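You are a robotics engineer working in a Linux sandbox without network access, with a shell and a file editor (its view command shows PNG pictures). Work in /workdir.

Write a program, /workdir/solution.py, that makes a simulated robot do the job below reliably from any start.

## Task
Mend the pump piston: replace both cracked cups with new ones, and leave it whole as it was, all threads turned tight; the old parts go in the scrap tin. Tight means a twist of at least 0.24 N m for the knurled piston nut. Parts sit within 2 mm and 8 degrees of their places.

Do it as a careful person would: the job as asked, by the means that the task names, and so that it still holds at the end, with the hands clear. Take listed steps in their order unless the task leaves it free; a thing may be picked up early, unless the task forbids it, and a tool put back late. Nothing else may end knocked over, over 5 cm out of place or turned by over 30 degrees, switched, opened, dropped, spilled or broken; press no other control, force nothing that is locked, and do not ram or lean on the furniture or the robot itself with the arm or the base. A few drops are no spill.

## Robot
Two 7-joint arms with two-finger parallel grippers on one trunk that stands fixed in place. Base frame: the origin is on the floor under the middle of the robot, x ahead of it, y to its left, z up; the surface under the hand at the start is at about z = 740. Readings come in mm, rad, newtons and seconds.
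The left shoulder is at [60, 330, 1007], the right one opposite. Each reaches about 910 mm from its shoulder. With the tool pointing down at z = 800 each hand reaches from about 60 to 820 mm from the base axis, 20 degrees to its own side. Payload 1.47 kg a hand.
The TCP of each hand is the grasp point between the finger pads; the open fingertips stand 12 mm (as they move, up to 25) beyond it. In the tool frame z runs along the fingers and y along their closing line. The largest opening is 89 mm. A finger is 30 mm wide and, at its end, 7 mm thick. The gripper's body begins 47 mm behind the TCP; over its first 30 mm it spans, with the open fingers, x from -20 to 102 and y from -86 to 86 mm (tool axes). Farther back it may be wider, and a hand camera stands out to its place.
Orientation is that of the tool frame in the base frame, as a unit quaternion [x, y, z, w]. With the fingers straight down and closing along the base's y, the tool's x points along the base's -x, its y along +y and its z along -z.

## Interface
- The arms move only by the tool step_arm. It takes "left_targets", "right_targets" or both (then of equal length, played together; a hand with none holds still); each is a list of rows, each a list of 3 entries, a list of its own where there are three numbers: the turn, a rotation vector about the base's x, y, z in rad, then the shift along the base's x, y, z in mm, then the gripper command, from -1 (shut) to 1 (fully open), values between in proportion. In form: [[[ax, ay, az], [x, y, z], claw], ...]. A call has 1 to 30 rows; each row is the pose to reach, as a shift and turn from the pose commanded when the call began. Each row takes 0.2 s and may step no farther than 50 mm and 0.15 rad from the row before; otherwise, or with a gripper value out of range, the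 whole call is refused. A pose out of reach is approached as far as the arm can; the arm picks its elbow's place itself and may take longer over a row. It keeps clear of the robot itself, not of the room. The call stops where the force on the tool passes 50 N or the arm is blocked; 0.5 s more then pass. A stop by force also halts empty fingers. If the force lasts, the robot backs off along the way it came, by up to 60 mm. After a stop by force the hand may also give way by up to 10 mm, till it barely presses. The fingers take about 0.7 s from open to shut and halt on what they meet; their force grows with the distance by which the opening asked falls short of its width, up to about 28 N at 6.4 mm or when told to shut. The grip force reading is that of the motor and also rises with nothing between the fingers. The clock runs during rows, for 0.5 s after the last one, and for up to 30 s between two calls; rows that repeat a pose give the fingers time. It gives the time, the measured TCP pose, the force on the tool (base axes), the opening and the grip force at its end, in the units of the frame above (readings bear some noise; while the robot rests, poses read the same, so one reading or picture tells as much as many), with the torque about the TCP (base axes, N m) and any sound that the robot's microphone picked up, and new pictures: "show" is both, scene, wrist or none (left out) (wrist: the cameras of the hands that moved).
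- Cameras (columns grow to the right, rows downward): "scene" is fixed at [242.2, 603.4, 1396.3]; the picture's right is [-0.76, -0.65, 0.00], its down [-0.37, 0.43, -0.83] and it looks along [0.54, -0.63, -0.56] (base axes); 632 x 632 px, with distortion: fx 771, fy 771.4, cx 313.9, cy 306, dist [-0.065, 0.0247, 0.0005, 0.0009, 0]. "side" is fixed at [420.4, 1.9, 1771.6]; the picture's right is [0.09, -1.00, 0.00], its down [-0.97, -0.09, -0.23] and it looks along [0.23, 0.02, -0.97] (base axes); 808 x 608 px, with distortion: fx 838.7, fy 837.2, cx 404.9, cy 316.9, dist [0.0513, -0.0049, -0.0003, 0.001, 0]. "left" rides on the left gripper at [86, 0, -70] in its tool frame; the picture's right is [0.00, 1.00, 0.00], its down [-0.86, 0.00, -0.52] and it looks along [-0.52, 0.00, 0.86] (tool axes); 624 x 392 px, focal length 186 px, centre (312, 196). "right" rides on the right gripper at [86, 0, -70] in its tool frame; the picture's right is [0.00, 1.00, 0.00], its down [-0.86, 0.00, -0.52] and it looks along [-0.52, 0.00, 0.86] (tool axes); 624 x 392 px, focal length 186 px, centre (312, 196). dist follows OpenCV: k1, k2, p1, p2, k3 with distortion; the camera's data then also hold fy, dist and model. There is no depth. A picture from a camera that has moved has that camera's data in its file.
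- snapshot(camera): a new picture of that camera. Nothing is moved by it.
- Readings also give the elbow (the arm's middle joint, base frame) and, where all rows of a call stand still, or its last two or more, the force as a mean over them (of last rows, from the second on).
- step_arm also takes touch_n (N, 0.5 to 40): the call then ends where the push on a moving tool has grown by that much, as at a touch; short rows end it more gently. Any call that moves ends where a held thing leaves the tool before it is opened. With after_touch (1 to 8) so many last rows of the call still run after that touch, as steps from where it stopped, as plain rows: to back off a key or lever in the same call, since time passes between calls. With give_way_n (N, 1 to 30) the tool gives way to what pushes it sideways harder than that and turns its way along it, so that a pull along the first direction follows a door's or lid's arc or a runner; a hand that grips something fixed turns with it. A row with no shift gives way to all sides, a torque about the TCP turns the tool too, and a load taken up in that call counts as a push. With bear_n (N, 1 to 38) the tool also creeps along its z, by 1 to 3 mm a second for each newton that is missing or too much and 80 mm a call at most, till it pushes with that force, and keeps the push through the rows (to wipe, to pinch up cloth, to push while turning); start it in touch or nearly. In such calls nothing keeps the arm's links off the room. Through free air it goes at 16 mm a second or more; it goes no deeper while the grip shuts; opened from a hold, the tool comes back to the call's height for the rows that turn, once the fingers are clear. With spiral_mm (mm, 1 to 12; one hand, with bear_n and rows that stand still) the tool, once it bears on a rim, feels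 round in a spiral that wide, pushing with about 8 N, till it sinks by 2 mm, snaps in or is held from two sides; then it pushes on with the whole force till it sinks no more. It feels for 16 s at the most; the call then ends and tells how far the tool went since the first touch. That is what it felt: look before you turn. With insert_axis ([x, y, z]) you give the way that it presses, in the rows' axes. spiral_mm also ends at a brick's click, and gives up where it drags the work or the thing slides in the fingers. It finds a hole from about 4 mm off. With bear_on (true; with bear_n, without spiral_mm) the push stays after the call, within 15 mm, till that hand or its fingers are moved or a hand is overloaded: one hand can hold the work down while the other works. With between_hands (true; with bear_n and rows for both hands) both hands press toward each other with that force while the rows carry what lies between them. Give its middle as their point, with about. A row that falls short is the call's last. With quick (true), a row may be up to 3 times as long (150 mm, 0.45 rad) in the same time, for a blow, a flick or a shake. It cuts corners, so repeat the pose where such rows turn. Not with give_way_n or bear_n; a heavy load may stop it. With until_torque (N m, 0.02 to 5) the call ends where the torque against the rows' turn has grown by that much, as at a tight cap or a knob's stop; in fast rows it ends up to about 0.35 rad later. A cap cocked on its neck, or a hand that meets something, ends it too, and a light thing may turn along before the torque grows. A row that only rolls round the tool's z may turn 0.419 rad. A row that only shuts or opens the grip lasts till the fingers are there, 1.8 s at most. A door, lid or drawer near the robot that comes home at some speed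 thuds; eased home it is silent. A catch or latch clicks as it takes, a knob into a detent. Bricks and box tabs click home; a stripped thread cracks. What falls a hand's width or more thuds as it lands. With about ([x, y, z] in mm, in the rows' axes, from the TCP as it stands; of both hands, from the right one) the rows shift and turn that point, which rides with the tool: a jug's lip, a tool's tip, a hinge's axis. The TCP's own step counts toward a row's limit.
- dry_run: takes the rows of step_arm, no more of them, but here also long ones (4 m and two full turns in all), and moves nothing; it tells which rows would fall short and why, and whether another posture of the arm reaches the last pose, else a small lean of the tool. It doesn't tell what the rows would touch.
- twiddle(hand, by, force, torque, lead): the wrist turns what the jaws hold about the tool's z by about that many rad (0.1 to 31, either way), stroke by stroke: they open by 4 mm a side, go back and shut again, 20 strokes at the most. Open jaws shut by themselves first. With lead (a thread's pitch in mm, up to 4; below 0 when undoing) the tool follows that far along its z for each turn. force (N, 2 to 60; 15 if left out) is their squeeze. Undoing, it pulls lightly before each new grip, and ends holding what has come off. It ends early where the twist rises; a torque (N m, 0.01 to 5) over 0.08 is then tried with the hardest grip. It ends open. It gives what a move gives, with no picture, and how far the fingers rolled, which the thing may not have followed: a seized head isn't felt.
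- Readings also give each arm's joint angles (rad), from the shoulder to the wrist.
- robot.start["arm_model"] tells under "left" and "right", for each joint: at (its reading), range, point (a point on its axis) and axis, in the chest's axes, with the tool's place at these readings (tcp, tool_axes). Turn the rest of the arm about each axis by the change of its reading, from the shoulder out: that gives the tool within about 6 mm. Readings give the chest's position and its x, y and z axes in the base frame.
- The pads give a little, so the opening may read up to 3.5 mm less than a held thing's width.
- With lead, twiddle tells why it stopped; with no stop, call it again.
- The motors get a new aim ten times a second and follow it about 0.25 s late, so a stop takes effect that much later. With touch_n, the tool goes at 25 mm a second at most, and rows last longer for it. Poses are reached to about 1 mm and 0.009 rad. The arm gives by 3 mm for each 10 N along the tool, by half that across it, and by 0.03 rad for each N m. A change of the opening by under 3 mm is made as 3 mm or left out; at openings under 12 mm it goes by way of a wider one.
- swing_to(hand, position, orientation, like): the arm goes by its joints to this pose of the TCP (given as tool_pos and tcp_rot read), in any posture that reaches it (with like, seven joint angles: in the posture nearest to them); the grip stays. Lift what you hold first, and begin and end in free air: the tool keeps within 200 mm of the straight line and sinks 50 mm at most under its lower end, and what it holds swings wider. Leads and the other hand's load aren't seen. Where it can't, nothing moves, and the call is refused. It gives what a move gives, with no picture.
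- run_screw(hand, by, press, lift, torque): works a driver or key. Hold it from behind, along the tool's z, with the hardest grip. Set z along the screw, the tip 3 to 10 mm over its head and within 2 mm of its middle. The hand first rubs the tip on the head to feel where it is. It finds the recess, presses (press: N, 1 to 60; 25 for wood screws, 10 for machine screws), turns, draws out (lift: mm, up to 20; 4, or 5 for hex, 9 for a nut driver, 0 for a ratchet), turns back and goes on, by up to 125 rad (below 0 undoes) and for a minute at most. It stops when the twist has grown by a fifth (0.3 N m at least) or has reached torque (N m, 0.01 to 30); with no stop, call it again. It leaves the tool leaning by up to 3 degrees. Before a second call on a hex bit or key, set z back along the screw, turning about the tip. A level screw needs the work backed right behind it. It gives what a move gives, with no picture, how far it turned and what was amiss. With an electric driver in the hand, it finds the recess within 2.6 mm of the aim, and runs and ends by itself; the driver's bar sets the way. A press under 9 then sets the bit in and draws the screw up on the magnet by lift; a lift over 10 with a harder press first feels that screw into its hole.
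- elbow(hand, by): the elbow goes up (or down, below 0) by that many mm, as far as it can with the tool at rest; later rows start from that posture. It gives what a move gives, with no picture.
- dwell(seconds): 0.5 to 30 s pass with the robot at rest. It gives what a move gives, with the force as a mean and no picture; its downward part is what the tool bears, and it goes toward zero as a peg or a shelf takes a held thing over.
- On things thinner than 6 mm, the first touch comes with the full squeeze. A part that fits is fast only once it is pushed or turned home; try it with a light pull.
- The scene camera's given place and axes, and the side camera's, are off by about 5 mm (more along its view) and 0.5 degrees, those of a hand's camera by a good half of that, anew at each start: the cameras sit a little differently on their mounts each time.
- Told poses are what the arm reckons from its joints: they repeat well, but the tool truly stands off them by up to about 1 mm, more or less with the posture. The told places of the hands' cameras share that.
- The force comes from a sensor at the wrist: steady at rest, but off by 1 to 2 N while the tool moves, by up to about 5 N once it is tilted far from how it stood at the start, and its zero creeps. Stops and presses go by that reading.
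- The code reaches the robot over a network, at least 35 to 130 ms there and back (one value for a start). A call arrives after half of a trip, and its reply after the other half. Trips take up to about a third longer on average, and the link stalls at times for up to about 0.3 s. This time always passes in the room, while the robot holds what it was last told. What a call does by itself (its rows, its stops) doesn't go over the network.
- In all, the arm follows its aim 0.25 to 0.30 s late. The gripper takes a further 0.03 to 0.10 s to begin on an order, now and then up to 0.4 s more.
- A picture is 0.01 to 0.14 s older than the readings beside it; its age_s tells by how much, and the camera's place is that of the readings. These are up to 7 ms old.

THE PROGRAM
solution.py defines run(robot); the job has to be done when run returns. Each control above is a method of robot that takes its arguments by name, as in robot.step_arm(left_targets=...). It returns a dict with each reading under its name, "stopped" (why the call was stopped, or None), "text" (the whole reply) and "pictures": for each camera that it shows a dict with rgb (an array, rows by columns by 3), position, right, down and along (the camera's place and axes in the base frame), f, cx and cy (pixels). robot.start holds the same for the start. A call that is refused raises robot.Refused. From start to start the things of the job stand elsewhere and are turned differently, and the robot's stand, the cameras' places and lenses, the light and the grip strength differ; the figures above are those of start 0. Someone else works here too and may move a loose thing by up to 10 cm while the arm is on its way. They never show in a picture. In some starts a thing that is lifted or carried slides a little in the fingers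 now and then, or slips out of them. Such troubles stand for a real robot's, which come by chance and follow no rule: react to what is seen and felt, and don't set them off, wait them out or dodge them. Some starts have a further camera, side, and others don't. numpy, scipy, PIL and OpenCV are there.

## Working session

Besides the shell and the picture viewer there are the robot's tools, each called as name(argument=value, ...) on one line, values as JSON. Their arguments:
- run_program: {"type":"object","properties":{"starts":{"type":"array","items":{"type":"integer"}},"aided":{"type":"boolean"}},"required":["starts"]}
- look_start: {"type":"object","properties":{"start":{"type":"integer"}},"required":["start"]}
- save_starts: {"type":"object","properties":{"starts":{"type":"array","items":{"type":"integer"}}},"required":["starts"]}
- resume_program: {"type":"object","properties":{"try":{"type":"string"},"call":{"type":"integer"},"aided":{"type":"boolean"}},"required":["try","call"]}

Start 0 reads:
clock: 0.0
left_tool_pos: [433.7, 159.9, 1073.4]
left_tcp_rot: [0.0, 1.0, 0.0, 0.0]
left_ft_force: [0.1, 0.0, 0.1]
left_ft_torque: [0.01, 0.01, 0.0]
left_finger_gap: 88.8
left_grip_force: 0.0
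left_joint angles: [0.632, -0.236, -0.18, 1.977, -0.042, 1.395, -2.677]
left_elbow: [51.1, 348.0, 1304.0]
right_tool_pos: [373.3, -117.0, 1104.4]
right_tcp_rot: [-0.001, 1.0, 0.0, -0.001]
right_ft_force: [-0.1, 0.0, 0.1]
right_ft_torque: [-0.01, -0.01, 0.0]
right_finger_gap: 88.8
right_grip_force: 0.0
right_joint angles: [0.953, -0.344, -0.286, 1.976, -0.096, 1.497, -2.454]
right_elbow: [42.0, -381.1, 1300.0]
chest position: [0.0, 0.2, 1007.0]
chest axes: [[1.0, 0.0004, 0.0], [-0.0004, 1.0, 0.0], [0.0, 0.0, 1.0]]
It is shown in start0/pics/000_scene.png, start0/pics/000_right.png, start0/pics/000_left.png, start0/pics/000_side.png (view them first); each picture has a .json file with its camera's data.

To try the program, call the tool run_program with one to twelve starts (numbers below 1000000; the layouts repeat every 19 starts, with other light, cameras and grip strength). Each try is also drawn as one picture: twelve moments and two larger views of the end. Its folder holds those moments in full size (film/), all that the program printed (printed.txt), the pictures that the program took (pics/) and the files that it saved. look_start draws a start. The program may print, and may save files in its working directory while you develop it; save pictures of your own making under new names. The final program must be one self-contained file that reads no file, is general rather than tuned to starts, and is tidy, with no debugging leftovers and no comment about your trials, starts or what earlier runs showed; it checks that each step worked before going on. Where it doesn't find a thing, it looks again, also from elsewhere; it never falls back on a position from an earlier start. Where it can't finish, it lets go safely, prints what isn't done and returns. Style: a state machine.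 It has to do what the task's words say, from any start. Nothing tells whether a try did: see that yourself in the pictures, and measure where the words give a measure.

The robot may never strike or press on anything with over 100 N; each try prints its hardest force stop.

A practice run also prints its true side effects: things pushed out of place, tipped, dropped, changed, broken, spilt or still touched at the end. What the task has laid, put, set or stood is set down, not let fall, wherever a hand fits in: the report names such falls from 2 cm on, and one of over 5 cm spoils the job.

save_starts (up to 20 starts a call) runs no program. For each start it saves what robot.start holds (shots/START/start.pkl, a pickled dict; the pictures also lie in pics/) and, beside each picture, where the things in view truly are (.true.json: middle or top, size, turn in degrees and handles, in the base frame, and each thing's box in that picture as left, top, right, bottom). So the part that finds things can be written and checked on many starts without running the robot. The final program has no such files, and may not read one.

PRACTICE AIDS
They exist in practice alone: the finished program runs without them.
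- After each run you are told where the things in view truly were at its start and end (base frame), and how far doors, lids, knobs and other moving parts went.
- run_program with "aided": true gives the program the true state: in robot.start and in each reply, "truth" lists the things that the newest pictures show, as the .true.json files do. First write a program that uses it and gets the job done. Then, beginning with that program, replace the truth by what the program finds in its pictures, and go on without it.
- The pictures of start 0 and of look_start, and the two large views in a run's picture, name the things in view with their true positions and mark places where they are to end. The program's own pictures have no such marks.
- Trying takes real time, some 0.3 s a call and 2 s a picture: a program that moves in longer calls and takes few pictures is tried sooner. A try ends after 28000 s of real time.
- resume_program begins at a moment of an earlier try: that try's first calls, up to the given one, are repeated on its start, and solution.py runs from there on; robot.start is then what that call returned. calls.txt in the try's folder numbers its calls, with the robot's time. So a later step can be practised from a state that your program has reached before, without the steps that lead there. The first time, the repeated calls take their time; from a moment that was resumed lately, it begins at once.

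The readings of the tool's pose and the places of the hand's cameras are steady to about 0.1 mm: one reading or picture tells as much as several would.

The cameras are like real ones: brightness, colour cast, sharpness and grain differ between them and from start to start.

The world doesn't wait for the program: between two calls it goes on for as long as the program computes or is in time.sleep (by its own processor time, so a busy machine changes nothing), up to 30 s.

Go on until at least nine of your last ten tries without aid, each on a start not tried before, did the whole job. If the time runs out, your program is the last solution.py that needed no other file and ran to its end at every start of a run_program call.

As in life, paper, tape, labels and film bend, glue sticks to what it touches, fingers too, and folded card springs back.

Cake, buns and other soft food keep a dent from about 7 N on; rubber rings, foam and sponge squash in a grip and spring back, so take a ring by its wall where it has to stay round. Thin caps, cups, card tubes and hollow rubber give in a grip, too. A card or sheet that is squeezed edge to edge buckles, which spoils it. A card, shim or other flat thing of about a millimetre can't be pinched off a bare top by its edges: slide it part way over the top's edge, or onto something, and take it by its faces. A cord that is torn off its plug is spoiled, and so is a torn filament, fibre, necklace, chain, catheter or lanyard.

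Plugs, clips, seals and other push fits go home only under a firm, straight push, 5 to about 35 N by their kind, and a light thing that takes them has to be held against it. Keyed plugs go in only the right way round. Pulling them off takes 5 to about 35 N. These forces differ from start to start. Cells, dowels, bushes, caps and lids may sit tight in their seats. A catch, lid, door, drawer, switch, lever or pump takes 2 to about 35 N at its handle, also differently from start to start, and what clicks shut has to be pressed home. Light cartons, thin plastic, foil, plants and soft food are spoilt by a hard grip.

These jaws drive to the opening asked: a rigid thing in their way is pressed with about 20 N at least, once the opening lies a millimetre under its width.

```bash
cd /workdir; ls -laR . | head -60; cat start0/pics/*.json
```

```text
.:
total 16
drwxr-xr-x  4 agent agent 4096 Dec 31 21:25 .
drwxr-xr-x 22 root  root  4096 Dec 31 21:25 ..
drwxr-xr-x  2 agent agent 4096 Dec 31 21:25 pics
drwxr-xr-x  3 agent agent 4096 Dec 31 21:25 start0

./pics:
total 8
drwxr-xr-x 2 agent agent 4096 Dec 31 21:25 .
drwxr-xr-x 4 agent agent 4096 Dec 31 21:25 ..

./start0:
total 12
drwxr-xr-x 3 agent agent 4096 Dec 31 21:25 .
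drwxr-xr-x 4 agent agent 4096 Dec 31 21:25 ..
drwxr-xr-x 2 agent agent 4096 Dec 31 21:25 pics

./start0/pics:
total 1648
drwxr-xr-x 2 agent agent   4096 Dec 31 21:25 .
drwxr-xr-x 3 agent agent   4096 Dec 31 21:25 ..
-rw-r--r-- 1 agent agent    192 Jan  1  1970 000_left.json
-rw-r--r-- 1 agent agent 335204 Jan  1  1970 000_left.png
-rw-r--r-- 1 agent agent    193 Jan  1  1970 000_right.json
-rw-r--r-- 1 agent agent 280310 Jan  1  1970 000_right.png
-rw-r--r-- 1 agent agent    271 Jan  1  1970 000_scene.json
-rw-r--r-- 1 agent agent 533477 Jan  1  1970 000_scene.png
-rw-r--r-- 1 agent agent    271 Jan  1  1970 000_side.json
-rw-r--r-- 1 agent agent 504935 Jan  1  1970 000_side.png
{"position": [347.6, 160.4, 1143.2], "right": [-0.0012, 1.0, 0.0016], "down": [0.8563, 0.0002, 0.5164], "along": [0.5164, 0.002, -0.8563], "f": 185.9, "cx": 312.0, "cy": 196.0, "age_s": 0.044}{"position": [287.5, -117.4, 1175.1], "right": [-0.0032, 1.0, 0.0013], "down": [0.8569, 0.0021, 0.5154], "along": [0.5154, 0.0027, -0.857], "f": 185.9, "cx": 312.0, "cy": 196.0, "age_s": 0.028}{"position": [242.2, 603.4, 1396.3], "right": [-0.7574, -0.6529, 0.0], "down": [-0.367, 0.4257, -0.8271], "along": [0.54, -0.6265, -0.5621], "f": 771.0, "cx": 313.9, "cy": 306.0, "fy": 771.4, "dist": [-0.065, 0.0247, 0.0005, 0.0009, 0], "model": "radial", "age_s": 0.048}{"position": [420.4, 1.9, 1771.6], "right": [0.0879, -0.9961, 0.0], "down": [-0.969, -0.0855, -0.2318], "along": [0.2309, 0.0204, -0.9728], "f": 838.7, "cx": 404.9, "cy": 316.9, "fy": 837.2, "dist": [0.0513, -0.0049, -0.0003, 0.001, 0], "model": "radial", "age_s": 0.095}
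```

View /workdir/start0/pics/000_scene.png

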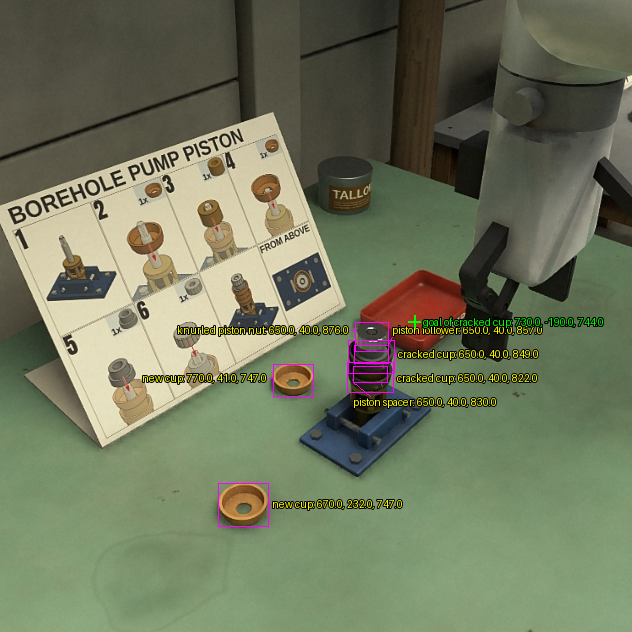

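View /workdir/start0/pics/000_side.png

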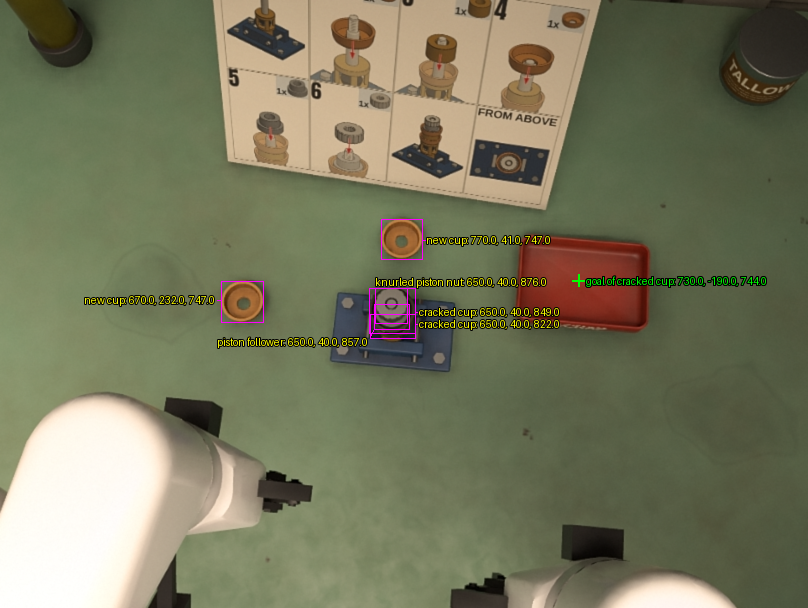

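View /workdir/start0/pics/000_left.png

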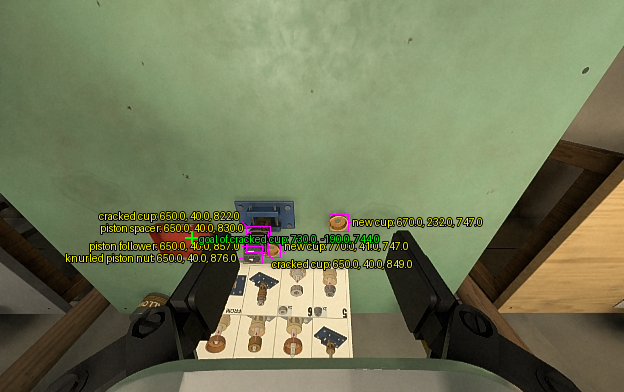

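View /workdir/start0/pics/000_right.png

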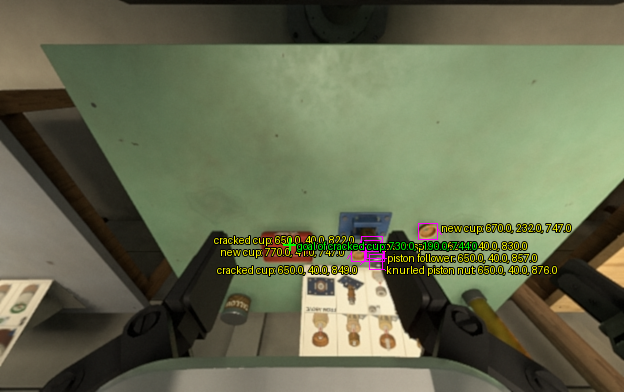

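save_starts(starts=[0,1,2,3,4,5,6,7,8,9,10,11,12,13,14,15,16,17,18])

```text
shots/0: start.pkl, pics/000_scene.true.json, pics/000_right.true.json, pics/000_left.true.json, pics/000_side.true.json
shots/1: start.pkl, pics/000_scene.true.json, pics/000_right.true.json, pics/000_left.true.json, pics/000_side.true.json
shots/2: start.pkl, pics/000_scene.true.json, pics/000_right.true.json, pics/000_left.true.json, pics/000_side.true.json
shots/3: start.pkl, pics/000_scene.true.json, pics/000_right.true.json, pics/000_left.true.json, pics/000_side.true.json
shots/4: start.pkl, pics/000_scene.true.json, pics/000_right.true.json, pics/000_left.true.json, pics/000_side.true.json
shots/5: start.pkl, pics/000_scene.true.json, pics/000_right.true.json, pics/000_left.true.json, pics/000_side.true.json
shots/6: start.pkl, pics/000_scene.true.json, pics/000_right.true.json, pics/000_left.true.json, pics/000_side.true.json
shots/7: start.pkl, pics/000_scene.true.json, pics/000_right.true.json, pics/000_left.true.json, pics/000_side.true.json
shots/8: start.pkl, pics/000_scene.true.json, pics/000_right.true.json, pics/000_left.true.json, pics/000_side.true.json
shots/9: start.pkl, pics/000_scene.true.json, pics/000_right.true.json, pics/000_left.true.json, pics/000_side.true.json
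shots/10: start.pkl, pics/000_scene.true.json, pics/000_right.true.json, pics/000_left.true.json, pics/000_side.true.json
shots/11: start.pkl, pics/000_scene.true.json, pics/000_right.true.json, pics/000_left.true.json, pics/000_side.true.json
shots/12: start.pkl, pics/000_scene.true.json, pics/000_right.true.json, pics/000_left.true.json, pics/000_side.true.json
shots/13: start.pkl, pics/000_scene.true.json, pics/000_right.true.json, pics/000_left.true.json, pics/000_side.true.json
shots/14: start.pkl, pics/000_scene.true.json, pics/000_right.true.json, pics/000_left.true.json, pics/000_side.true.json
shots/15: start.pkl, pics/000_scene.true.json, pics/000_right.true.json, pics/000_left.true.json, pics/000_side.true.json
shots/16: start.pkl, pics/000_scene.true.json, pics/000_right.true.json, pics/000_left.true.json, pics/000_side.true.json
shots/17: start.pkl, pics/000_scene.true.json, pics/000_right.true.json, pics/000_left.true.json, pics/000_side.true.json
shots/18: start.pkl, pics/000_scene.true.json, pics/000_right.true.json, pics/000_left.true.json, pics/000_side.true.json
```

```bash
cd /workdir; ls -R shots | head -40; cat shots/0/pics/*scene.true.json; nproc; free -g; python3 -c "import cv2,scipy,numpy;print(cv2.__version__,scipy.__version__,numpy.__version__)"; pip list 2>/dev/null
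```

```text
shots:
0
1
10
11
12
13
14
15
16
17
18
2
3
4
5
6
7
8
9

shots/0:
pics
start.pkl

shots/0/pics:
000_left.json
000_left.png
000_left.true.json
000_right.json
000_right.png
000_right.true.json
000_scene.json
000_scene.png
000_scene.true.json
000_side.json
000_side.png
000_side.true.json

shots/1:
{"time_s": 0.0, "things": [{"name": "new cup", "centre": [670.0, 232.0, 747.0], "size": [52.0, 51.0, 15.0], "yaw": -161.0, "tilt": 0, "foot_top_z": [740.0, 755.0], "box": [218, 483, 268, 526]}, {"name": "piston spacer", "centre": [650.0, 40.0, 830.0], "size": [39.0, 37.0, 23.0], "yaw": -90.0, "tilt": 0, "foot_top_z": [819.0, 842.0], "box": [353, 366, 387, 382]}, {"name": "new cup", "centre": [770.0, 41.0, 747.0], "size": [52.0, 51.0, 15.0], "yaw": 67.0, "tilt": 0, "foot_top_z": [740.0, 755.0], "box": [273, 364, 313, 396]}, {"name": "piston follower", "centre": [650.0, 40.0, 857.0], "size": [39.0, 37.0, 23.0], "yaw": -90.0, "tilt": 0, "foot_top_z": [846.0, 869.0], "box": [354, 345, 388, 363]}, {"name": "knurled piston nut", "centre": [650.0, 40.0, 876.0], "size": [36.0, 36.0, 15.0], "yaw": -90.0, "tilt": 0, "foot_top_z": [869.0, 884.0], "box": [355, 322, 388, 351]}, {"name": "cracked cup", "centre": [650.0, 40.0, 822.0], "size": [52.0, 51.0, 15.0], "yaw": -90.0, "tilt": 0, "foot_top_z": [815.0, 830.0], "box": [347, 362, 393, 392]}, {"name": "cracked cup", "centre": [650.0, 40.0, 849.0], "size": [52.0, 51.0, 15.0], "yaw": -90.0, "tilt": 0, "foot_top_z": [842.0, 857.0], "box": [348, 340, 394, 373]}, {"name": "scrap", "top": [730.0, -190.0, 744.0], "size": [154.0, 104.0], "yaw": -90.0}]}2
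               total        used        free      shared  buff/cache   available
Mem:               3           0           3           0           0           3
Swap:              0           0           0
4.12.0 1.16.1 2.3.5
```

```bash
cd /workdir; cat > summ.py <<'E'
import json,pickle,glob,os,numpy as np
for s in range(19):
    d=pickle.load(open(f'shots/{s}/start.pkl','rb'))
    th={}
    for f in glob.glob(f'shots/{s}/pics/*.true.json'):
        for t in json.load(open(f))['things']:
            th[(t['name'],tuple(t.get('centre',t.get('top'))))]=t
    print('==',s,list(d['pictures'].keys()), d['left_tool_pos'],d['right_tool_pos'],d['chest position'], d['pictures']['scene']['position'])
    for k in sorted(th):
        t=th[k]; print('   ',k,t['size'],t['yaw'],t.get('foot_top_z'))
print(d.keys()); print(d['text']); print(d['arm_model']); print({k:v for k,v in d['pictures']['scene'].items() if k!='rgb'})
E
python3 summ.py
```

```text
== 0 ['scene', 'right', 'left', 'side'] [433.7, 159.9, 1073.4] [373.3, -117.0, 1104.4] [0.0, 0.2, 1007.0] [ 242.2  603.4 1396.3]
    ('cracked cup', (650.0, 40.0, 822.0)) [52.0, 51.0, 15.0] -90.0 [815.0, 830.0]
    ('cracked cup', (650.0, 40.0, 849.0)) [52.0, 51.0, 15.0] -90.0 [842.0, 857.0]
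    ('knurled piston nut', (650.0, 40.0, 876.0)) [36.0, 36.0, 15.0] -90.0 [869.0, 884.0]
    ('new cup', (670.0, 232.0, 747.0)) [52.0, 51.0, 15.0] -161.0 [740.0, 755.0]
    ('new cup', (770.0, 41.0, 747.0)) [52.0, 51.0, 15.0] 67.0 [740.0, 755.0]
    ('piston follower', (650.0, 40.0, 857.0)) [39.0, 37.0, 23.0] -90.0 [846.0, 869.0]
    ('piston spacer', (650.0, 40.0, 830.0)) [39.0, 37.0, 23.0] -90.0 [819.0, 842.0]
    ('scrap', (730.0, -190.0, 744.0)) [154.0, 104.0] -90.0 None
== 1 ['scene', 'right', 'left', 'side'] [407.3, 219.7, 1072.3] [371.5, -124.7, 1137.2] [0.1, 0.0, 1007.0] [ 456.4 -622.7 1513.9]
    ('cracked cup', (650.0, -10.0, 822.0)) [52.0, 51.0, 15.0] -90.0 [815.0, 830.0]
    ('cracked cup', (650.0, -10.0, 849.0)) [52.0, 51.0, 15.0] -90.0 [842.0, 857.0]
    ('knurled piston nut', (650.0, -10.0, 876.0)) [36.0, 36.0, 15.0] -90.0 [869.0, 884.0]
    ('new cup', (704.0, 320.0, 747.0)) [52.0, 51.0, 15.0] -51.0 [740.0, 755.0]
    ('new cup', (753.0, 186.0, 747.0)) [52.0, 51.0, 15.0] 132.0 [740.0, 755.0]
    ('piston follower', (650.0, -10.0, 857.0)) [39.0, 37.0, 23.0] -90.0 [846.0, 869.0]
    ('piston spacer', (650.0, -10.0, 830.0)) [39.0, 37.0, 23.0] -90.0 [819.0, 842.0]
    ('scrap', (730.0, -240.0, 744.0)) [154.0, 104.0] -90.0 None
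== 2 ['scene', 'right', 'left', 'side'] [348.8, 176.8, 1129.7] [342.7, -189.8, 1146.1] [-0.1, -0.1, 1007.0] [ 210.1 -673.9 1405.6]
    ('cracked cup', (600.0, -10.0, 822.0)) [52.0, 51.0, 15.0] -90.0 [815.0, 830.0]
    ('cracked cup', (600.0, -10.0, 849.0)) [52.0, 51.0, 15.0] -90.0 [842.0, 857.0]
    ('knurled piston nut', (600.0, -10.0, 876.0)) [36.0, 36.0, 15.0] -90.0 [869.0, 884.0]
    ('new cup', (477.0, 23.0, 747.0)) [52.0, 51.0, 15.0] -108.0 [740.0, 755.0]
    ('new cup', (599.0, 219.0, 747.0)) [52.0, 51.0, 15.0] -17.0 [740.0, 755.0]
    ('piston follower', (600.0, -10.0, 857.0)) [39.0, 37.0, 23.0] -90.0 [846.0, 869.0]
    ('piston spacer', (600.0, -10.0, 830.0)) [39.0, 37.0, 23.0] -90.0 [819.0, 842.0]
    ('scrap', (680.0, -240.0, 744.0)) [154.0, 104.0] -90.0 None
== 3 ['scene', 'right', 'left', 'side'] [365.8, 139.4, 1102.3] [355.9, -164.5, 1164.2] [-0.0, -0.3, 1007.2] [ 253.1 -825.5 1725.8]
    ('cracked cup', (650.0, 40.0, 822.0)) [52.0, 51.0, 15.0] -90.0 [815.0, 830.0]
    ('cracked cup', (650.0, 40.0, 849.0)) [52.0, 51.0, 15.0] -90.0 [842.0, 857.0]
    ('knurled piston nut', (650.0, 40.0, 876.0)) [36.0, 36.0, 15.0] -90.0 [869.0, 884.0]
    ('new cup', (603.0, 187.0, 747.0)) [52.0, 51.0, 15.0] 66.0 [740.0, 755.0]
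    ('new cup', (738.0, -37.0, 747.0)) [52.0, 51.0, 15.0] 8.0 [740.0, 755.0]
    ('piston follower', (650.0, 40.0, 857.0)) [39.0, 37.0, 23.0] -90.0 [846.0, 869.0]
    ('piston spacer', (650.0, 40.0, 830.0)) [39.0, 37.0, 23.0] -90.0 [819.0, 842.0]
    ('scrap', (730.0, -190.0, 744.0)) [154.0, 104.0] -90.0 None
== 4 ['scene', 'right', 'left', 'side'] [357.6, 159.6, 1138.6] [434.8, -256.6, 1109.2] [-0.0, -0.0, 1006.9] [ 158.4  757.7 1773.3]
    ('cracked cup', (650.0, -10.0, 822.0)) [52.0, 51.0, 15.0] -90.0 [815.0, 830.0]
    ('cracked cup', (650.0, -10.0, 849.0)) [52.0, 51.0, 15.0] -90.0 [842.0, 857.0]
    ('knurled piston nut', (650.0, -10.0, 876.0)) [36.0, 36.0, 15.0] -90.0 [869.0, 884.0]
    ('new cup', (532.0, -3.0, 747.0)) [52.0, 51.0, 15.0] 63.0 [740.0, 755.0]
    ('new cup', (750.0, 133.0, 747.0)) [52.0, 51.0, 15.0] 100.0 [740.0, 755.0]
    ('piston follower', (650.0, -10.0, 857.0)) [39.0, 37.0, 23.0] -90.0 [846.0, 869.0]
    ('piston spacer', (650.0, -10.0, 830.0)) [39.0, 37.0, 23.0] -90.0 [819.0, 842.0]
    ('scrap', (730.0, -240.0, 744.0)) [154.0, 104.0] -90.0 None
== 5 ['scene', 'right', 'left', 'side'] [386.3, 63.4, 1140.3] [335.7, -201.8, 1114.9] [0.0, 0.0, 1007.0] [   79.7 -1032.4  1620.8]
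    ('cracked cup', (600.0, -110.0, 822.0)) [52.0, 51.0, 15.0] -90.0 [815.0, 830.0]
    ('cracked cup', (600.0, -110.0, 849.0)) [52.0, 51.0, 15.0] -90.0 [842.0, 857.0]
    ('knurled piston nut', (600.0, -110.0, 876.0)) [36.0, 36.0, 15.0] -90.0 [869.0, 884.0]
    ('new cup', (509.0, 58.0, 747.0)) [52.0, 51.0, 15.0] 154.0 [740.0, 755.0]
    ('new cup', (713.0, -174.0, 747.0)) [52.0, 51.0, 15.0] -175.0 [740.0, 755.0]
    ('piston follower', (600.0, -110.0, 857.0)) [39.0, 37.0, 23.0] -90.0 [846.0, 869.0]
    ('piston spacer', (600.0, -110.0, 830.0)) [39.0, 37.0, 23.0] -90.0 [819.0, 842.0]
    ('scrap', (680.0, -340.0, 744.0)) [154.0, 104.0] -90.0 None
== 6 ['scene', 'right', 'left', 'side'] [362.5, 148.1, 1094.6] [352.9, -170.0, 1153.2] [-0.0, -0.1, 1007.1] [ 430.6  539.6 1515.1]
    ('cracked cup', (650.0, -10.0, 822.0)) [52.0, 51.0, 15.0] -90.0 [815.0, 830.0]
    ('cracked cup', (650.0, -10.0, 849.0)) [52.0, 51.0, 15.0] -90.0 [842.0, 857.0]
    ('knurled piston nut', (650.0, -10.0, 876.0)) [36.0, 36.0, 15.0] -90.0 [869.0, 884.0]
    ('new cup', (579.0, 146.0, 747.0)) [52.0, 51.0, 15.0] -3.0 [740.0, 755.0]
    ('new cup', (708.0, 118.0, 747.0)) [52.0, 51.0, 15.0] 109.0 [740.0, 755.0]
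    ('piston follower', (650.0, -10.0, 857.0)) [39.0, 37.0, 23.0] -90.0 [846.0, 869.0]
    ('piston spacer', (650.0, -10.0, 830.0)) [39.0, 37.0, 23.0] -90.0 [819.0, 842.0]
    ('scrap', (730.0, -240.0, 744.0)) [154.0, 104.0] -90.0 None
== 7 ['scene', 'right', 'left', 'side'] [352.9, 168.6, 1160.3] [373.5, -115.1, 1140.7] [0.1, -0.1, 1006.7] [ 437.9 1029.3 1555.9]
    ('cracked cup', (650.0, -10.0, 822.0)) [52.0, 51.0, 15.0] -90.0 [815.0, 830.0]
    ('cracked cup', (650.0, -10.0, 849.0)) [52.0, 51.0, 15.0] -90.0 [842.0, 857.0]
    ('knurled piston nut', (650.0, -10.0, 876.0)) [36.0, 36.0, 15.0] -90.0 [869.0, 884.0]
    ('new cup', (658.0, 126.0, 747.0)) [52.0, 51.0, 15.0] -124.0 [740.0, 755.0]
    ('new cup', (716.0, 256.0, 747.0)) [52.0, 51.0, 15.0] -46.0 [740.0, 755.0]
    ('piston follower', (650.0, -10.0, 857.0)) [39.0, 37.0, 23.0] -90.0 [846.0, 869.0]
    ('piston spacer', (650.0, -10.0, 830.0)) [39.0, 37.0, 23.0] -90.0 [819.0, 842.0]
    ('scrap', (730.0, -240.0, 744.0)) [154.0, 104.0] -90.0 None
== 8 ['scene', 'right', 'left', 'side'] [359.6, 155.1, 1121.6] [363.9, -144.5, 1084.6] [-0.1, 0.0, 1007.1] [ 176.1 -601.2 1508.9]
    ('cracked cup', (650.0, -60.0, 822.0)) [52.0, 51.0, 15.0] -90.0 [815.0, 830.0]
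    ('cracked cup', (650.0, -60.0, 849.0)) [52.0, 51.0, 15.0] -90.0 [842.0, 857.0]
    ('knurled piston nut', (650.0, -60.0, 876.0)) [36.0, 36.0, 15.0] -90.0 [869.0, 884.0]
    ('new cup', (598.0, 103.0, 747.0)) [52.0, 51.0, 15.0] -174.0 [740.0, 755.0]
    ('new cup', (688.0, 84.0, 747.0)) [52.0, 51.0, 15.0] 155.0 [740.0, 755.0]
    ('piston follower', (650.0, -60.0, 857.0)) [39.0, 37.0, 23.0] -90.0 [846.0, 869.0]
    ('piston spacer', (650.0, -60.0, 830.0)) [39.0, 37.0, 23.0] -90.0 [819.0, 842.0]
    ('scrap', (730.0, -290.0, 744.0)) [154.0, 104.0] -90.0 None
== 9 ['scene', 'right', 'left', 'side'] [363.9, 144.3, 1172.5] [373.6, -119.8, 1120.6] [0.0, 0.0, 1006.9] [ 419.3  627.4 1496.8]
    ('cracked cup', (600.0, -10.0, 822.0)) [52.0, 51.0, 15.0] -90.0 [815.0, 830.0]
    ('cracked cup', (600.0, -10.0, 849.0)) [52.0, 51.0, 15.0] -90.0 [842.0, 857.0]
    ('knurled piston nut', (600.0, -10.0, 876.0)) [36.0, 36.0, 15.0] -90.0 [869.0, 884.0]
    ('new cup', (525.0, 101.0, 747.0)) [52.0, 51.0, 15.0] -105.0 [740.0, 755.0]
    ('new cup', (683.0, 229.0, 747.0)) [52.0, 51.0, 15.0] 160.0 [740.0, 755.0]
    ('piston follower', (600.0, -10.0, 857.0)) [39.0, 37.0, 23.0] -90.0 [846.0, 869.0]
    ('piston spacer', (600.0, -10.0, 830.0)) [39.0, 37.0, 23.0] -90.0 [819.0, 842.0]
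    ('scrap', (680.0, -240.0, 744.0)) [154.0, 104.0] -90.0 None
== 10 ['scene', 'right', 'left', 'side'] [360.5, 153.3, 1113.8] [364.6, -143.3, 1123.9] [-0.0, 0.1, 1006.9] [ 153.4 -650.1 1480. ]
    ('cracked cup', (650.0, -60.0, 822.0)) [52.0, 51.0, 15.0] -90.0 [815.0, 830.0]
    ('cracked cup', (650.0, -60.0, 849.0)) [52.0, 51.0, 15.0] -90.0 [842.0, 857.0]
    ('knurled piston nut', (650.0, -60.0, 876.0)) [36.0, 36.0, 15.0] -90.0 [869.0, 884.0]
    ('new cup', (505.0, 28.0, 747.0)) [52.0, 51.0, 15.0] 168.0 [740.0, 755.0]
    ('new cup', (732.0, 198.0, 747.0)) [52.0, 51.0, 15.0] 116.0 [740.0, 755.0]
    ('piston follower', (650.0, -60.0, 857.0)) [39.0, 37.0, 23.0] -90.0 [846.0, 869.0]
    ('piston spacer', (650.0, -60.0, 830.0)) [39.0, 37.0, 23.0] -90.0 [819.0, 842.0]
    ('scrap', (730.0, -290.0, 744.0)) [154.0, 104.0] -90.0 None
== 11 ['scene', 'right', 'left', 'side'] [382.5, 83.7, 1144.6] [321.7, -223.3, 1150.4] [0.1, 0.1, 1006.9] [ 151.  -762.4 1382.7]
    ('cracked cup', (600.0, -60.0, 822.0)) [52.0, 51.0, 15.0] -90.0 [815.0, 830.0]
    ('cracked cup', (600.0, -60.0, 849.0)) [52.0, 51.0, 15.0] -90.0 [842.0, 857.0]
    ('knurled piston nut', (600.0, -60.0, 876.0)) [36.0, 36.0, 15.0] -90.0 [869.0, 884.0]
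    ('new cup', (480.0, -23.0, 747.0)) [52.0, 51.0, 15.0] -61.0 [740.0, 755.0]
    ('new cup', (502.0, 68.0, 747.0)) [52.0, 51.0, 15.0] 2.0 [740.0, 755.0]
    ('piston follower', (600.0, -60.0, 857.0)) [39.0, 37.0, 23.0] -90.0 [846.0, 869.0]
    ('piston spacer', (600.0, -60.0, 830.0)) [39.0, 37.0, 23.0] -90.0 [819.0, 842.0]
    ('scrap', (680.0, -290.0, 744.0)) [154.0, 104.0] -90.0 None
== 12 ['scene', 'right', 'left', 'side'] [360.4, 152.5, 1125.7] [436.3, -153.4, 1068.2] [-0.0, 0.0, 1006.9] [ 217.3  741.4 1753.4]
    ('cracked cup', (600.0, -10.0, 822.0)) [52.0, 51.0, 15.0] -90.0 [815.0, 830.0]
    ('cracked cup', (600.0, -10.0, 849.0)) [52.0, 51.0, 15.0] -90.0 [842.0, 857.0]
    ('knurled piston nut', (600.0, -10.0, 876.0)) [36.0, 36.0, 15.0] -90.0 [869.0, 884.0]
    ('new cup', (525.0, 136.0, 747.0)) [52.0, 51.0, 15.0] 21.0 [740.0, 755.0]
    ('new cup', (634.0, 161.0, 747.0)) [52.0, 51.0, 15.0] 17.0 [740.0, 755.0]
    ('piston follower', (600.0, -10.0, 857.0)) [39.0, 37.0, 23.0] -90.0 [846.0, 869.0]
    ('piston spacer', (600.0, -10.0, 830.0)) [39.0, 37.0, 23.0] -90.0 [819.0, 842.0]
    ('scrap', (680.0, -240.0, 744.0)) [154.0, 104.0] -90.0 None
    ('scrap tin', (680.0, -240.0, 755.0)) [160.0, 110.0, 30.0] -90.0 [740.0, 770.0]
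== 13 ['scene', 'right', 'left', 'side'] [370.4, 127.6, 1115.9] [391.4, -246.8, 1107.9] [0.1, -0.0, 1007.1] [ 366.4  919.3 1530.1]
    ('cracked cup', (600.0, -110.0, 822.0)) [52.0, 51.0, 15.0] -90.0 [815.0, 830.0]
    ('cracked cup', (600.0, -110.0, 849.0)) [52.0, 51.0, 15.0] -90.0 [842.0, 857.0]
    ('knurled piston nut', (600.0, -110.0, 876.0)) [36.0, 36.0, 15.0] -90.0 [869.0, 884.0]
    ('new cup', (523.0, 46.0, 747.0)) [52.0, 51.0, 15.0] -29.0 [740.0, 755.0]
    ('new cup', (620.0, 132.0, 747.0)) [52.0, 51.0, 15.0] 79.0 [740.0, 755.0]
    ('piston follower', (600.0, -110.0, 857.0)) [39.0, 37.0, 23.0] -90.0 [846.0, 869.0]
    ('piston spacer', (600.0, -110.0, 830.0)) [39.0, 37.0, 23.0] -90.0 [819.0, 842.0]
    ('scrap', (680.0, -340.0, 744.0)) [154.0, 104.0] -90.0 None
== 14 ['scene', 'right', 'left', 'side'] [400.2, 232.7, 1107.4] [384.2, -75.4, 1070.3] [0.1, 0.0, 1007.1] [ 132.1  896.9 1765.8]
    ('cracked cup', (600.0, 90.0, 822.0)) [52.0, 51.0, 15.0] -90.0 [815.0, 830.0]
    ('cracked cup', (600.0, 90.0, 849.0)) [52.0, 51.0, 15.0] -90.0 [842.0, 857.0]
    ('knurled piston nut', (600.0, 90.0, 876.0)) [36.0, 36.0, 15.0] -90.0 [869.0, 884.0]
    ('new cup', (446.0, 231.0, 747.0)) [52.0, 51.0, 15.0] -40.0 [740.0, 755.0]
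    ('new cup', (692.0, 59.0, 747.0)) [52.0, 51.0, 15.0] -92.0 [740.0, 755.0]
    ('piston follower', (600.0, 90.0, 857.0)) [39.0, 37.0, 23.0] -90.0 [846.0, 869.0]
    ('piston spacer', (600.0, 90.0, 830.0)) [39.0, 37.0, 23.0] -90.0 [819.0, 842.0]
    ('scrap', (680.0, -140.0, 744.0)) [154.0, 104.0] -90.0 None
    ('scrap tin', (680.0, -140.0, 755.0)) [160.0, 110.0, 30.0] -90.0 [740.0, 770.0]
== 15 ['scene', 'right', 'left', 'side'] [443.2, 134.8, 1063.5] [357.0, -295.1, 1118.1] [-0.1, -0.0, 1007.1] [  67.7 -979.7 1741.2]
    ('cracked cup', (600.0, -110.0, 822.0)) [52.0, 51.0, 15.0] -90.0 [815.0, 830.0]
    ('cracked cup', (600.0, -110.0, 849.0)) [52.0, 51.0, 15.0] -90.0 [842.0, 857.0]
    ('knurled piston nut', (600.0, -110.0, 876.0)) [36.0, 36.0, 15.0] -90.0 [869.0, 884.0]
    ('new cup', (418.0, 50.0, 747.0)) [52.0, 51.0, 15.0] -93.0 [740.0, 755.0]
    ('new cup', (755.0, -124.0, 747.0)) [52.0, 51.0, 15.0] -58.0 [740.0, 755.0]
    ('piston follower', (600.0, -110.0, 857.0)) [39.0, 37.0, 23.0] -90.0 [846.0, 869.0]
    ('piston spacer', (600.0, -110.0, 830.0)) [39.0, 37.0, 23.0] -90.0 [819.0, 842.0]
    ('scrap', (680.0, -340.0, 744.0)) [154.0, 104.0] -90.0 None
== 16 ['scene', 'right', 'left', 'side'] [352.7, 169.8, 1111.4] [358.1, -158.7, 1104.0] [0.1, 0.1, 1007.1] [ 209.3 -543.1 1451.2]
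    ('cracked cup', (650.0, -60.0, 822.0)) [52.0, 51.0, 15.0] -90.0 [815.0, 830.0]
    ('cracked cup', (650.0, -60.0, 849.0)) [52.0, 51.0, 15.0] -90.0 [842.0, 857.0]
    ('knurled piston nut', (650.0, -60.0, 876.0)) [36.0, 36.0, 15.0] -90.0 [869.0, 884.0]
    ('new cup', (545.0, -29.0, 747.0)) [52.0, 51.0, 15.0] -26.0 [740.0, 755.0]
    ('new cup', (715.0, 218.0, 747.0)) [52.0, 51.0, 15.0] -107.0 [740.0, 755.0]
    ('piston follower', (650.0, -60.0, 857.0)) [39.0, 37.0, 23.0] -90.0 [846.0, 869.0]
    ('piston spacer', (650.0, -60.0, 830.0)) [39.0, 37.0, 23.0] -90.0 [819.0, 842.0]
    ('scrap', (748.0, 32.0, 744.0)) [154.0, 104.0] -73.0 None
== 17 ['scene', 'right', 'left', 'side'] [430.6, 169.0, 1075.0] [423.1, -189.2, 1082.2] [-0.1, -0.1, 1007.1] [ 357.9  579.6 1504. ]
    ('cracked cup', (600.0, -10.0, 822.0)) [52.0, 51.0, 15.0] -90.0 [815.0, 830.0]
    ('cracked cup', (600.0, -10.0, 849.0)) [52.0, 51.0, 15.0] -90.0 [842.0, 857.0]
    ('knurled piston nut', (600.0, -10.0, 876.0)) [36.0, 36.0, 15.0] -90.0 [869.0, 884.0]
    ('new cup', (445.0, 144.0, 747.0)) [52.0, 51.0, 15.0] 7.0 [740.0, 755.0]
    ('new cup', (473.0, 61.0, 747.0)) [52.0, 51.0, 15.0] 18.0 [740.0, 755.0]
    ('piston follower', (600.0, -10.0, 857.0)) [39.0, 37.0, 23.0] -90.0 [846.0, 869.0]
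    ('piston spacer', (600.0, -10.0, 830.0)) [39.0, 37.0, 23.0] -90.0 [819.0, 842.0]
    ('scrap', (680.0, -240.0, 744.0)) [154.0, 104.0] -90.0 None
    ('scrap tin', (680.0, -240.0, 755.0)) [160.0, 110.0, 30.0] -90.0 [740.0, 770.0]
== 18 ['scene', 'right', 'left', 'side'] [385.3, 256.2, 1067.8] [380.0, -94.2, 1166.8] [-0.1, 0.1, 1007.0] [  297.  -1223.2  1819.7]
    ('cracked cup', (600.0, 90.0, 822.0)) [52.0, 51.0, 15.0] -90.0 [815.0, 830.0]
    ('cracked cup', (600.0, 90.0, 849.0)) [52.0, 51.0, 15.0] -90.0 [842.0, 857.0]
    ('knurled piston nut', (600.0, 90.0, 876.0)) [36.0, 36.0, 15.0] -90.0 [869.0, 884.0]
    ('new cup', (678.0, 268.0, 747.0)) [52.0, 51.0, 15.0] 78.0 [740.0, 755.0]
    ('new cup', (705.0, -2.0, 747.0)) [52.0, 51.0, 15.0] -129.0 [740.0, 755.0]
    ('piston follower', (600.0, 90.0, 857.0)) [39.0, 37.0, 23.0] -90.0 [846.0, 869.0]
    ('piston spacer', (600.0, 90.0, 830.0)) [39.0, 37.0, 23.0] -90.0 [819.0, 842.0]
    ('scrap', (680.0, -140.0, 744.0)) [154.0, 104.0] -90.0 None
dict_keys(['stopped', 'text', 'clock', 'left_tool_pos', 'left_tcp_rot', 'left_ft_force', 'left_ft_torque', 'left_finger_gap', 'left_grip_force', 'left_joint angles', 'left_elbow', 'right_tool_pos', 'right_tcp_rot', 'right_ft_force', 'right_ft_torque', 'right_finger_gap', 'right_grip_force', 'right_joint angles', 'right_elbow', 'chest position', 'chest axes', 'pictures', 'arm_model'])
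clock: 0.0
left_tool_pos: [385.3, 256.2, 1067.8]
left_tcp_rot: [0.0, 1.0, 0.0, 0.0]
left_ft_force: [0.1, 0.0, 0.0]
left_ft_torque: [0.01, 0.01, 0.0]
left_finger_gap: 88.8
left_grip_force: 0.1
left_joint angles: [1.279, -0.745, -0.723, 2.187, -0.466, 1.56, -2.431]
left_elbow: [44.1, 502.9, 1249.0]
right_tool_pos: [380.0, -94.2, 1166.8]
right_tcp_rot: [-0.001, 1.0, 0.0, 0.0]
right_ft_force: [0.0, 0.1, -0.1]
right_ft_torque: [-0.01, 0.01, 0.0]
right_finger_gap: 88.8
right_grip_force: 0.1
right_joint angles: [0.719, -0.22, -0.07, 1.696, -0.016, 1.665, -2.492]
right_elbow: [53.0, -340.9, 1304.1]
chest position: [-0.1, 0.1, 1007.0]
chest axes: [[1.0, 0.0004, 0.0], [-0.0004, 1.0, 0.0], [0.0, 0.0, 1.0]]
{'left': {'at': [1.27985, -0.74508, -0.72326, 2.18742, -0.46653, 1.56015, -2.43177], 'range': [[-3.05433, 3.05433], [-2.02458, 2.05949], [-3.05433, 3.05433], [-0.05236, 3.15905], [-3.05433, 3.05433], [-1.65806, 3.10669], [-3.05433, 3.05433]], 'point': [[60.0, 330.0, 0.0], [60.0, 330.0, 0.0], [3.0, 520.3, 215.4], [44.6, 502.6, 242.1], [327.7, 305.4, 307.7], [327.7, 305.4, 307.7], [385.4, 255.9, 210.7]], 'axis': [[0.0, 0.0, -1.0], [0.958, 0.2868, 0.0], [0.1945, -0.6495, -0.7351], [0.5786, 0.6811, -0.4487], [-0.7587, 0.6514, 0.0104], [0.6514, 0.7587, 0.0011], [-0.0008, -0.0007, 1.0]], 'slides': [False, False, False, False, False, False, False], 'tcp': [385.5, 256.0, 60.9], 'tool_axes': [[-1.0, -0.0004, -0.0008], [-0.0004, 1.0, 0.0007], [0.0008, 0.0007, -1.0]]}, 'right': {'at': [0.7196, -0.21921, -0.07069, 1.69594, -0.01536, 1.66417, -2.49303], 'range': [[-3.05433, 3.05433], [-2.02458, 2.05949], [-3.05433, 3.05433], [-0.05236, 3.15905], [-3.05433, 3.05433], [-1.65806, 3.10669], [-3.05433, 3.05433]], 'point': [[60.0, -330.0, 0.0], [60.0, -330.0, 0.0], [12.1, -372.0, 286.0], [53.0, -341.1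, 297.4], [319.6, -140.3, 406.5], [319.6, -140.3, 406.5], [380.1, -94.3, 309.5]], 'axis': [[0.0, 0.0, 1.0], [-0.6591, 0.7521, 0.0], [-0.1635, -0.1433, 0.9761], [-0.6056, 0.7956, 0.0154], [0.7931, 0.6019, 0.0934], [-0.6045, 0.7966, 0.0001], [0.0, 0.0002, -1.0]], 'slides': [False, False, False, False, False, False, False], 'tcp': [380.1, -94.3, 159.7], 'tool_axes': [[-1.0, -0.0005, 0.0], [-0.0005, 1.0, 0.0002], [0.0, 0.0002, -1.0]]}}
{'position': array([  297. , -1223.2,  1819.7]), 'right': array([ 0.9696, -0.2448,  0.    ]), 'down': array([-0.1406, -0.5569, -0.8186]), 'along': array([ 0.2004,  0.7937, -0.5744]), 'f': 801.7, 'cx': 313.9, 'cy': 306.0, 'fy': 802.1, 'dist': array([-0.065 ,  0.0247,  0.0005,  0.0009,  0.    ]), 'model': 'radial', 'age_s': 0.094}
```

```bash
cd /workdir; cat > mont.py <<'E'
import pickle,numpy as np,cv2
ims=[]
for s in range(19):
    d=pickle.load(open(f'shots/{s}/start.pkl','rb'))
    im=np.array(d['pictures']['scene']['rgb'])
    print(s,im.shape, im.dtype)
    im=cv2.resize(im,(500,500)); cv2.putText(im,str(s),(5,25),0,1,(255,255,0),2)
    ims.append(im)
ims.append(ims[0]*0)
for k,(a,b) in enumerate([(0,12),(12,20)]):
    x=ims[a:b]
    M=np.vstack([np.hstack(x[i:i+4]) for i in range(0,len(x),4)])
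    cv2.imwrite(f'/tmp/m{k}.png',M[...,::-1])
d=pickle.load(open(f'shots/0/start.pkl','rb'))
im=np.array(d['pictures']['scene']['rgb'])
cv2.imwrite('/tmp/c.png',cv2.resize(im[100:500,0:480],None,fx=3,fy=3,interpolation=cv2.INTER_CUBIC)[...,::-1])
E
python3 mont.py
```

```text
0 (632, 632, 3) uint8
1 (632, 632, 3) uint8
2 (632, 632, 3) uint8
3 (632, 632, 3) uint8
4 (632, 632, 3) uint8
5 (632, 632, 3) uint8
6 (632, 632, 3) uint8
7 (632, 632, 3) uint8
8 (632, 632, 3) uint8
9 (632, 632, 3) uint8
10 (632, 632, 3) uint8
11 (632, 632, 3) uint8
12 (632, 632, 3) uint8
13 (632, 632, 3) uint8
14 (632, 632, 3) uint8
15 (632, 632, 3) uint8
16 (632, 632, 3) uint8
17 (632, 632, 3) uint8
18 (632, 632, 3) uint8
```

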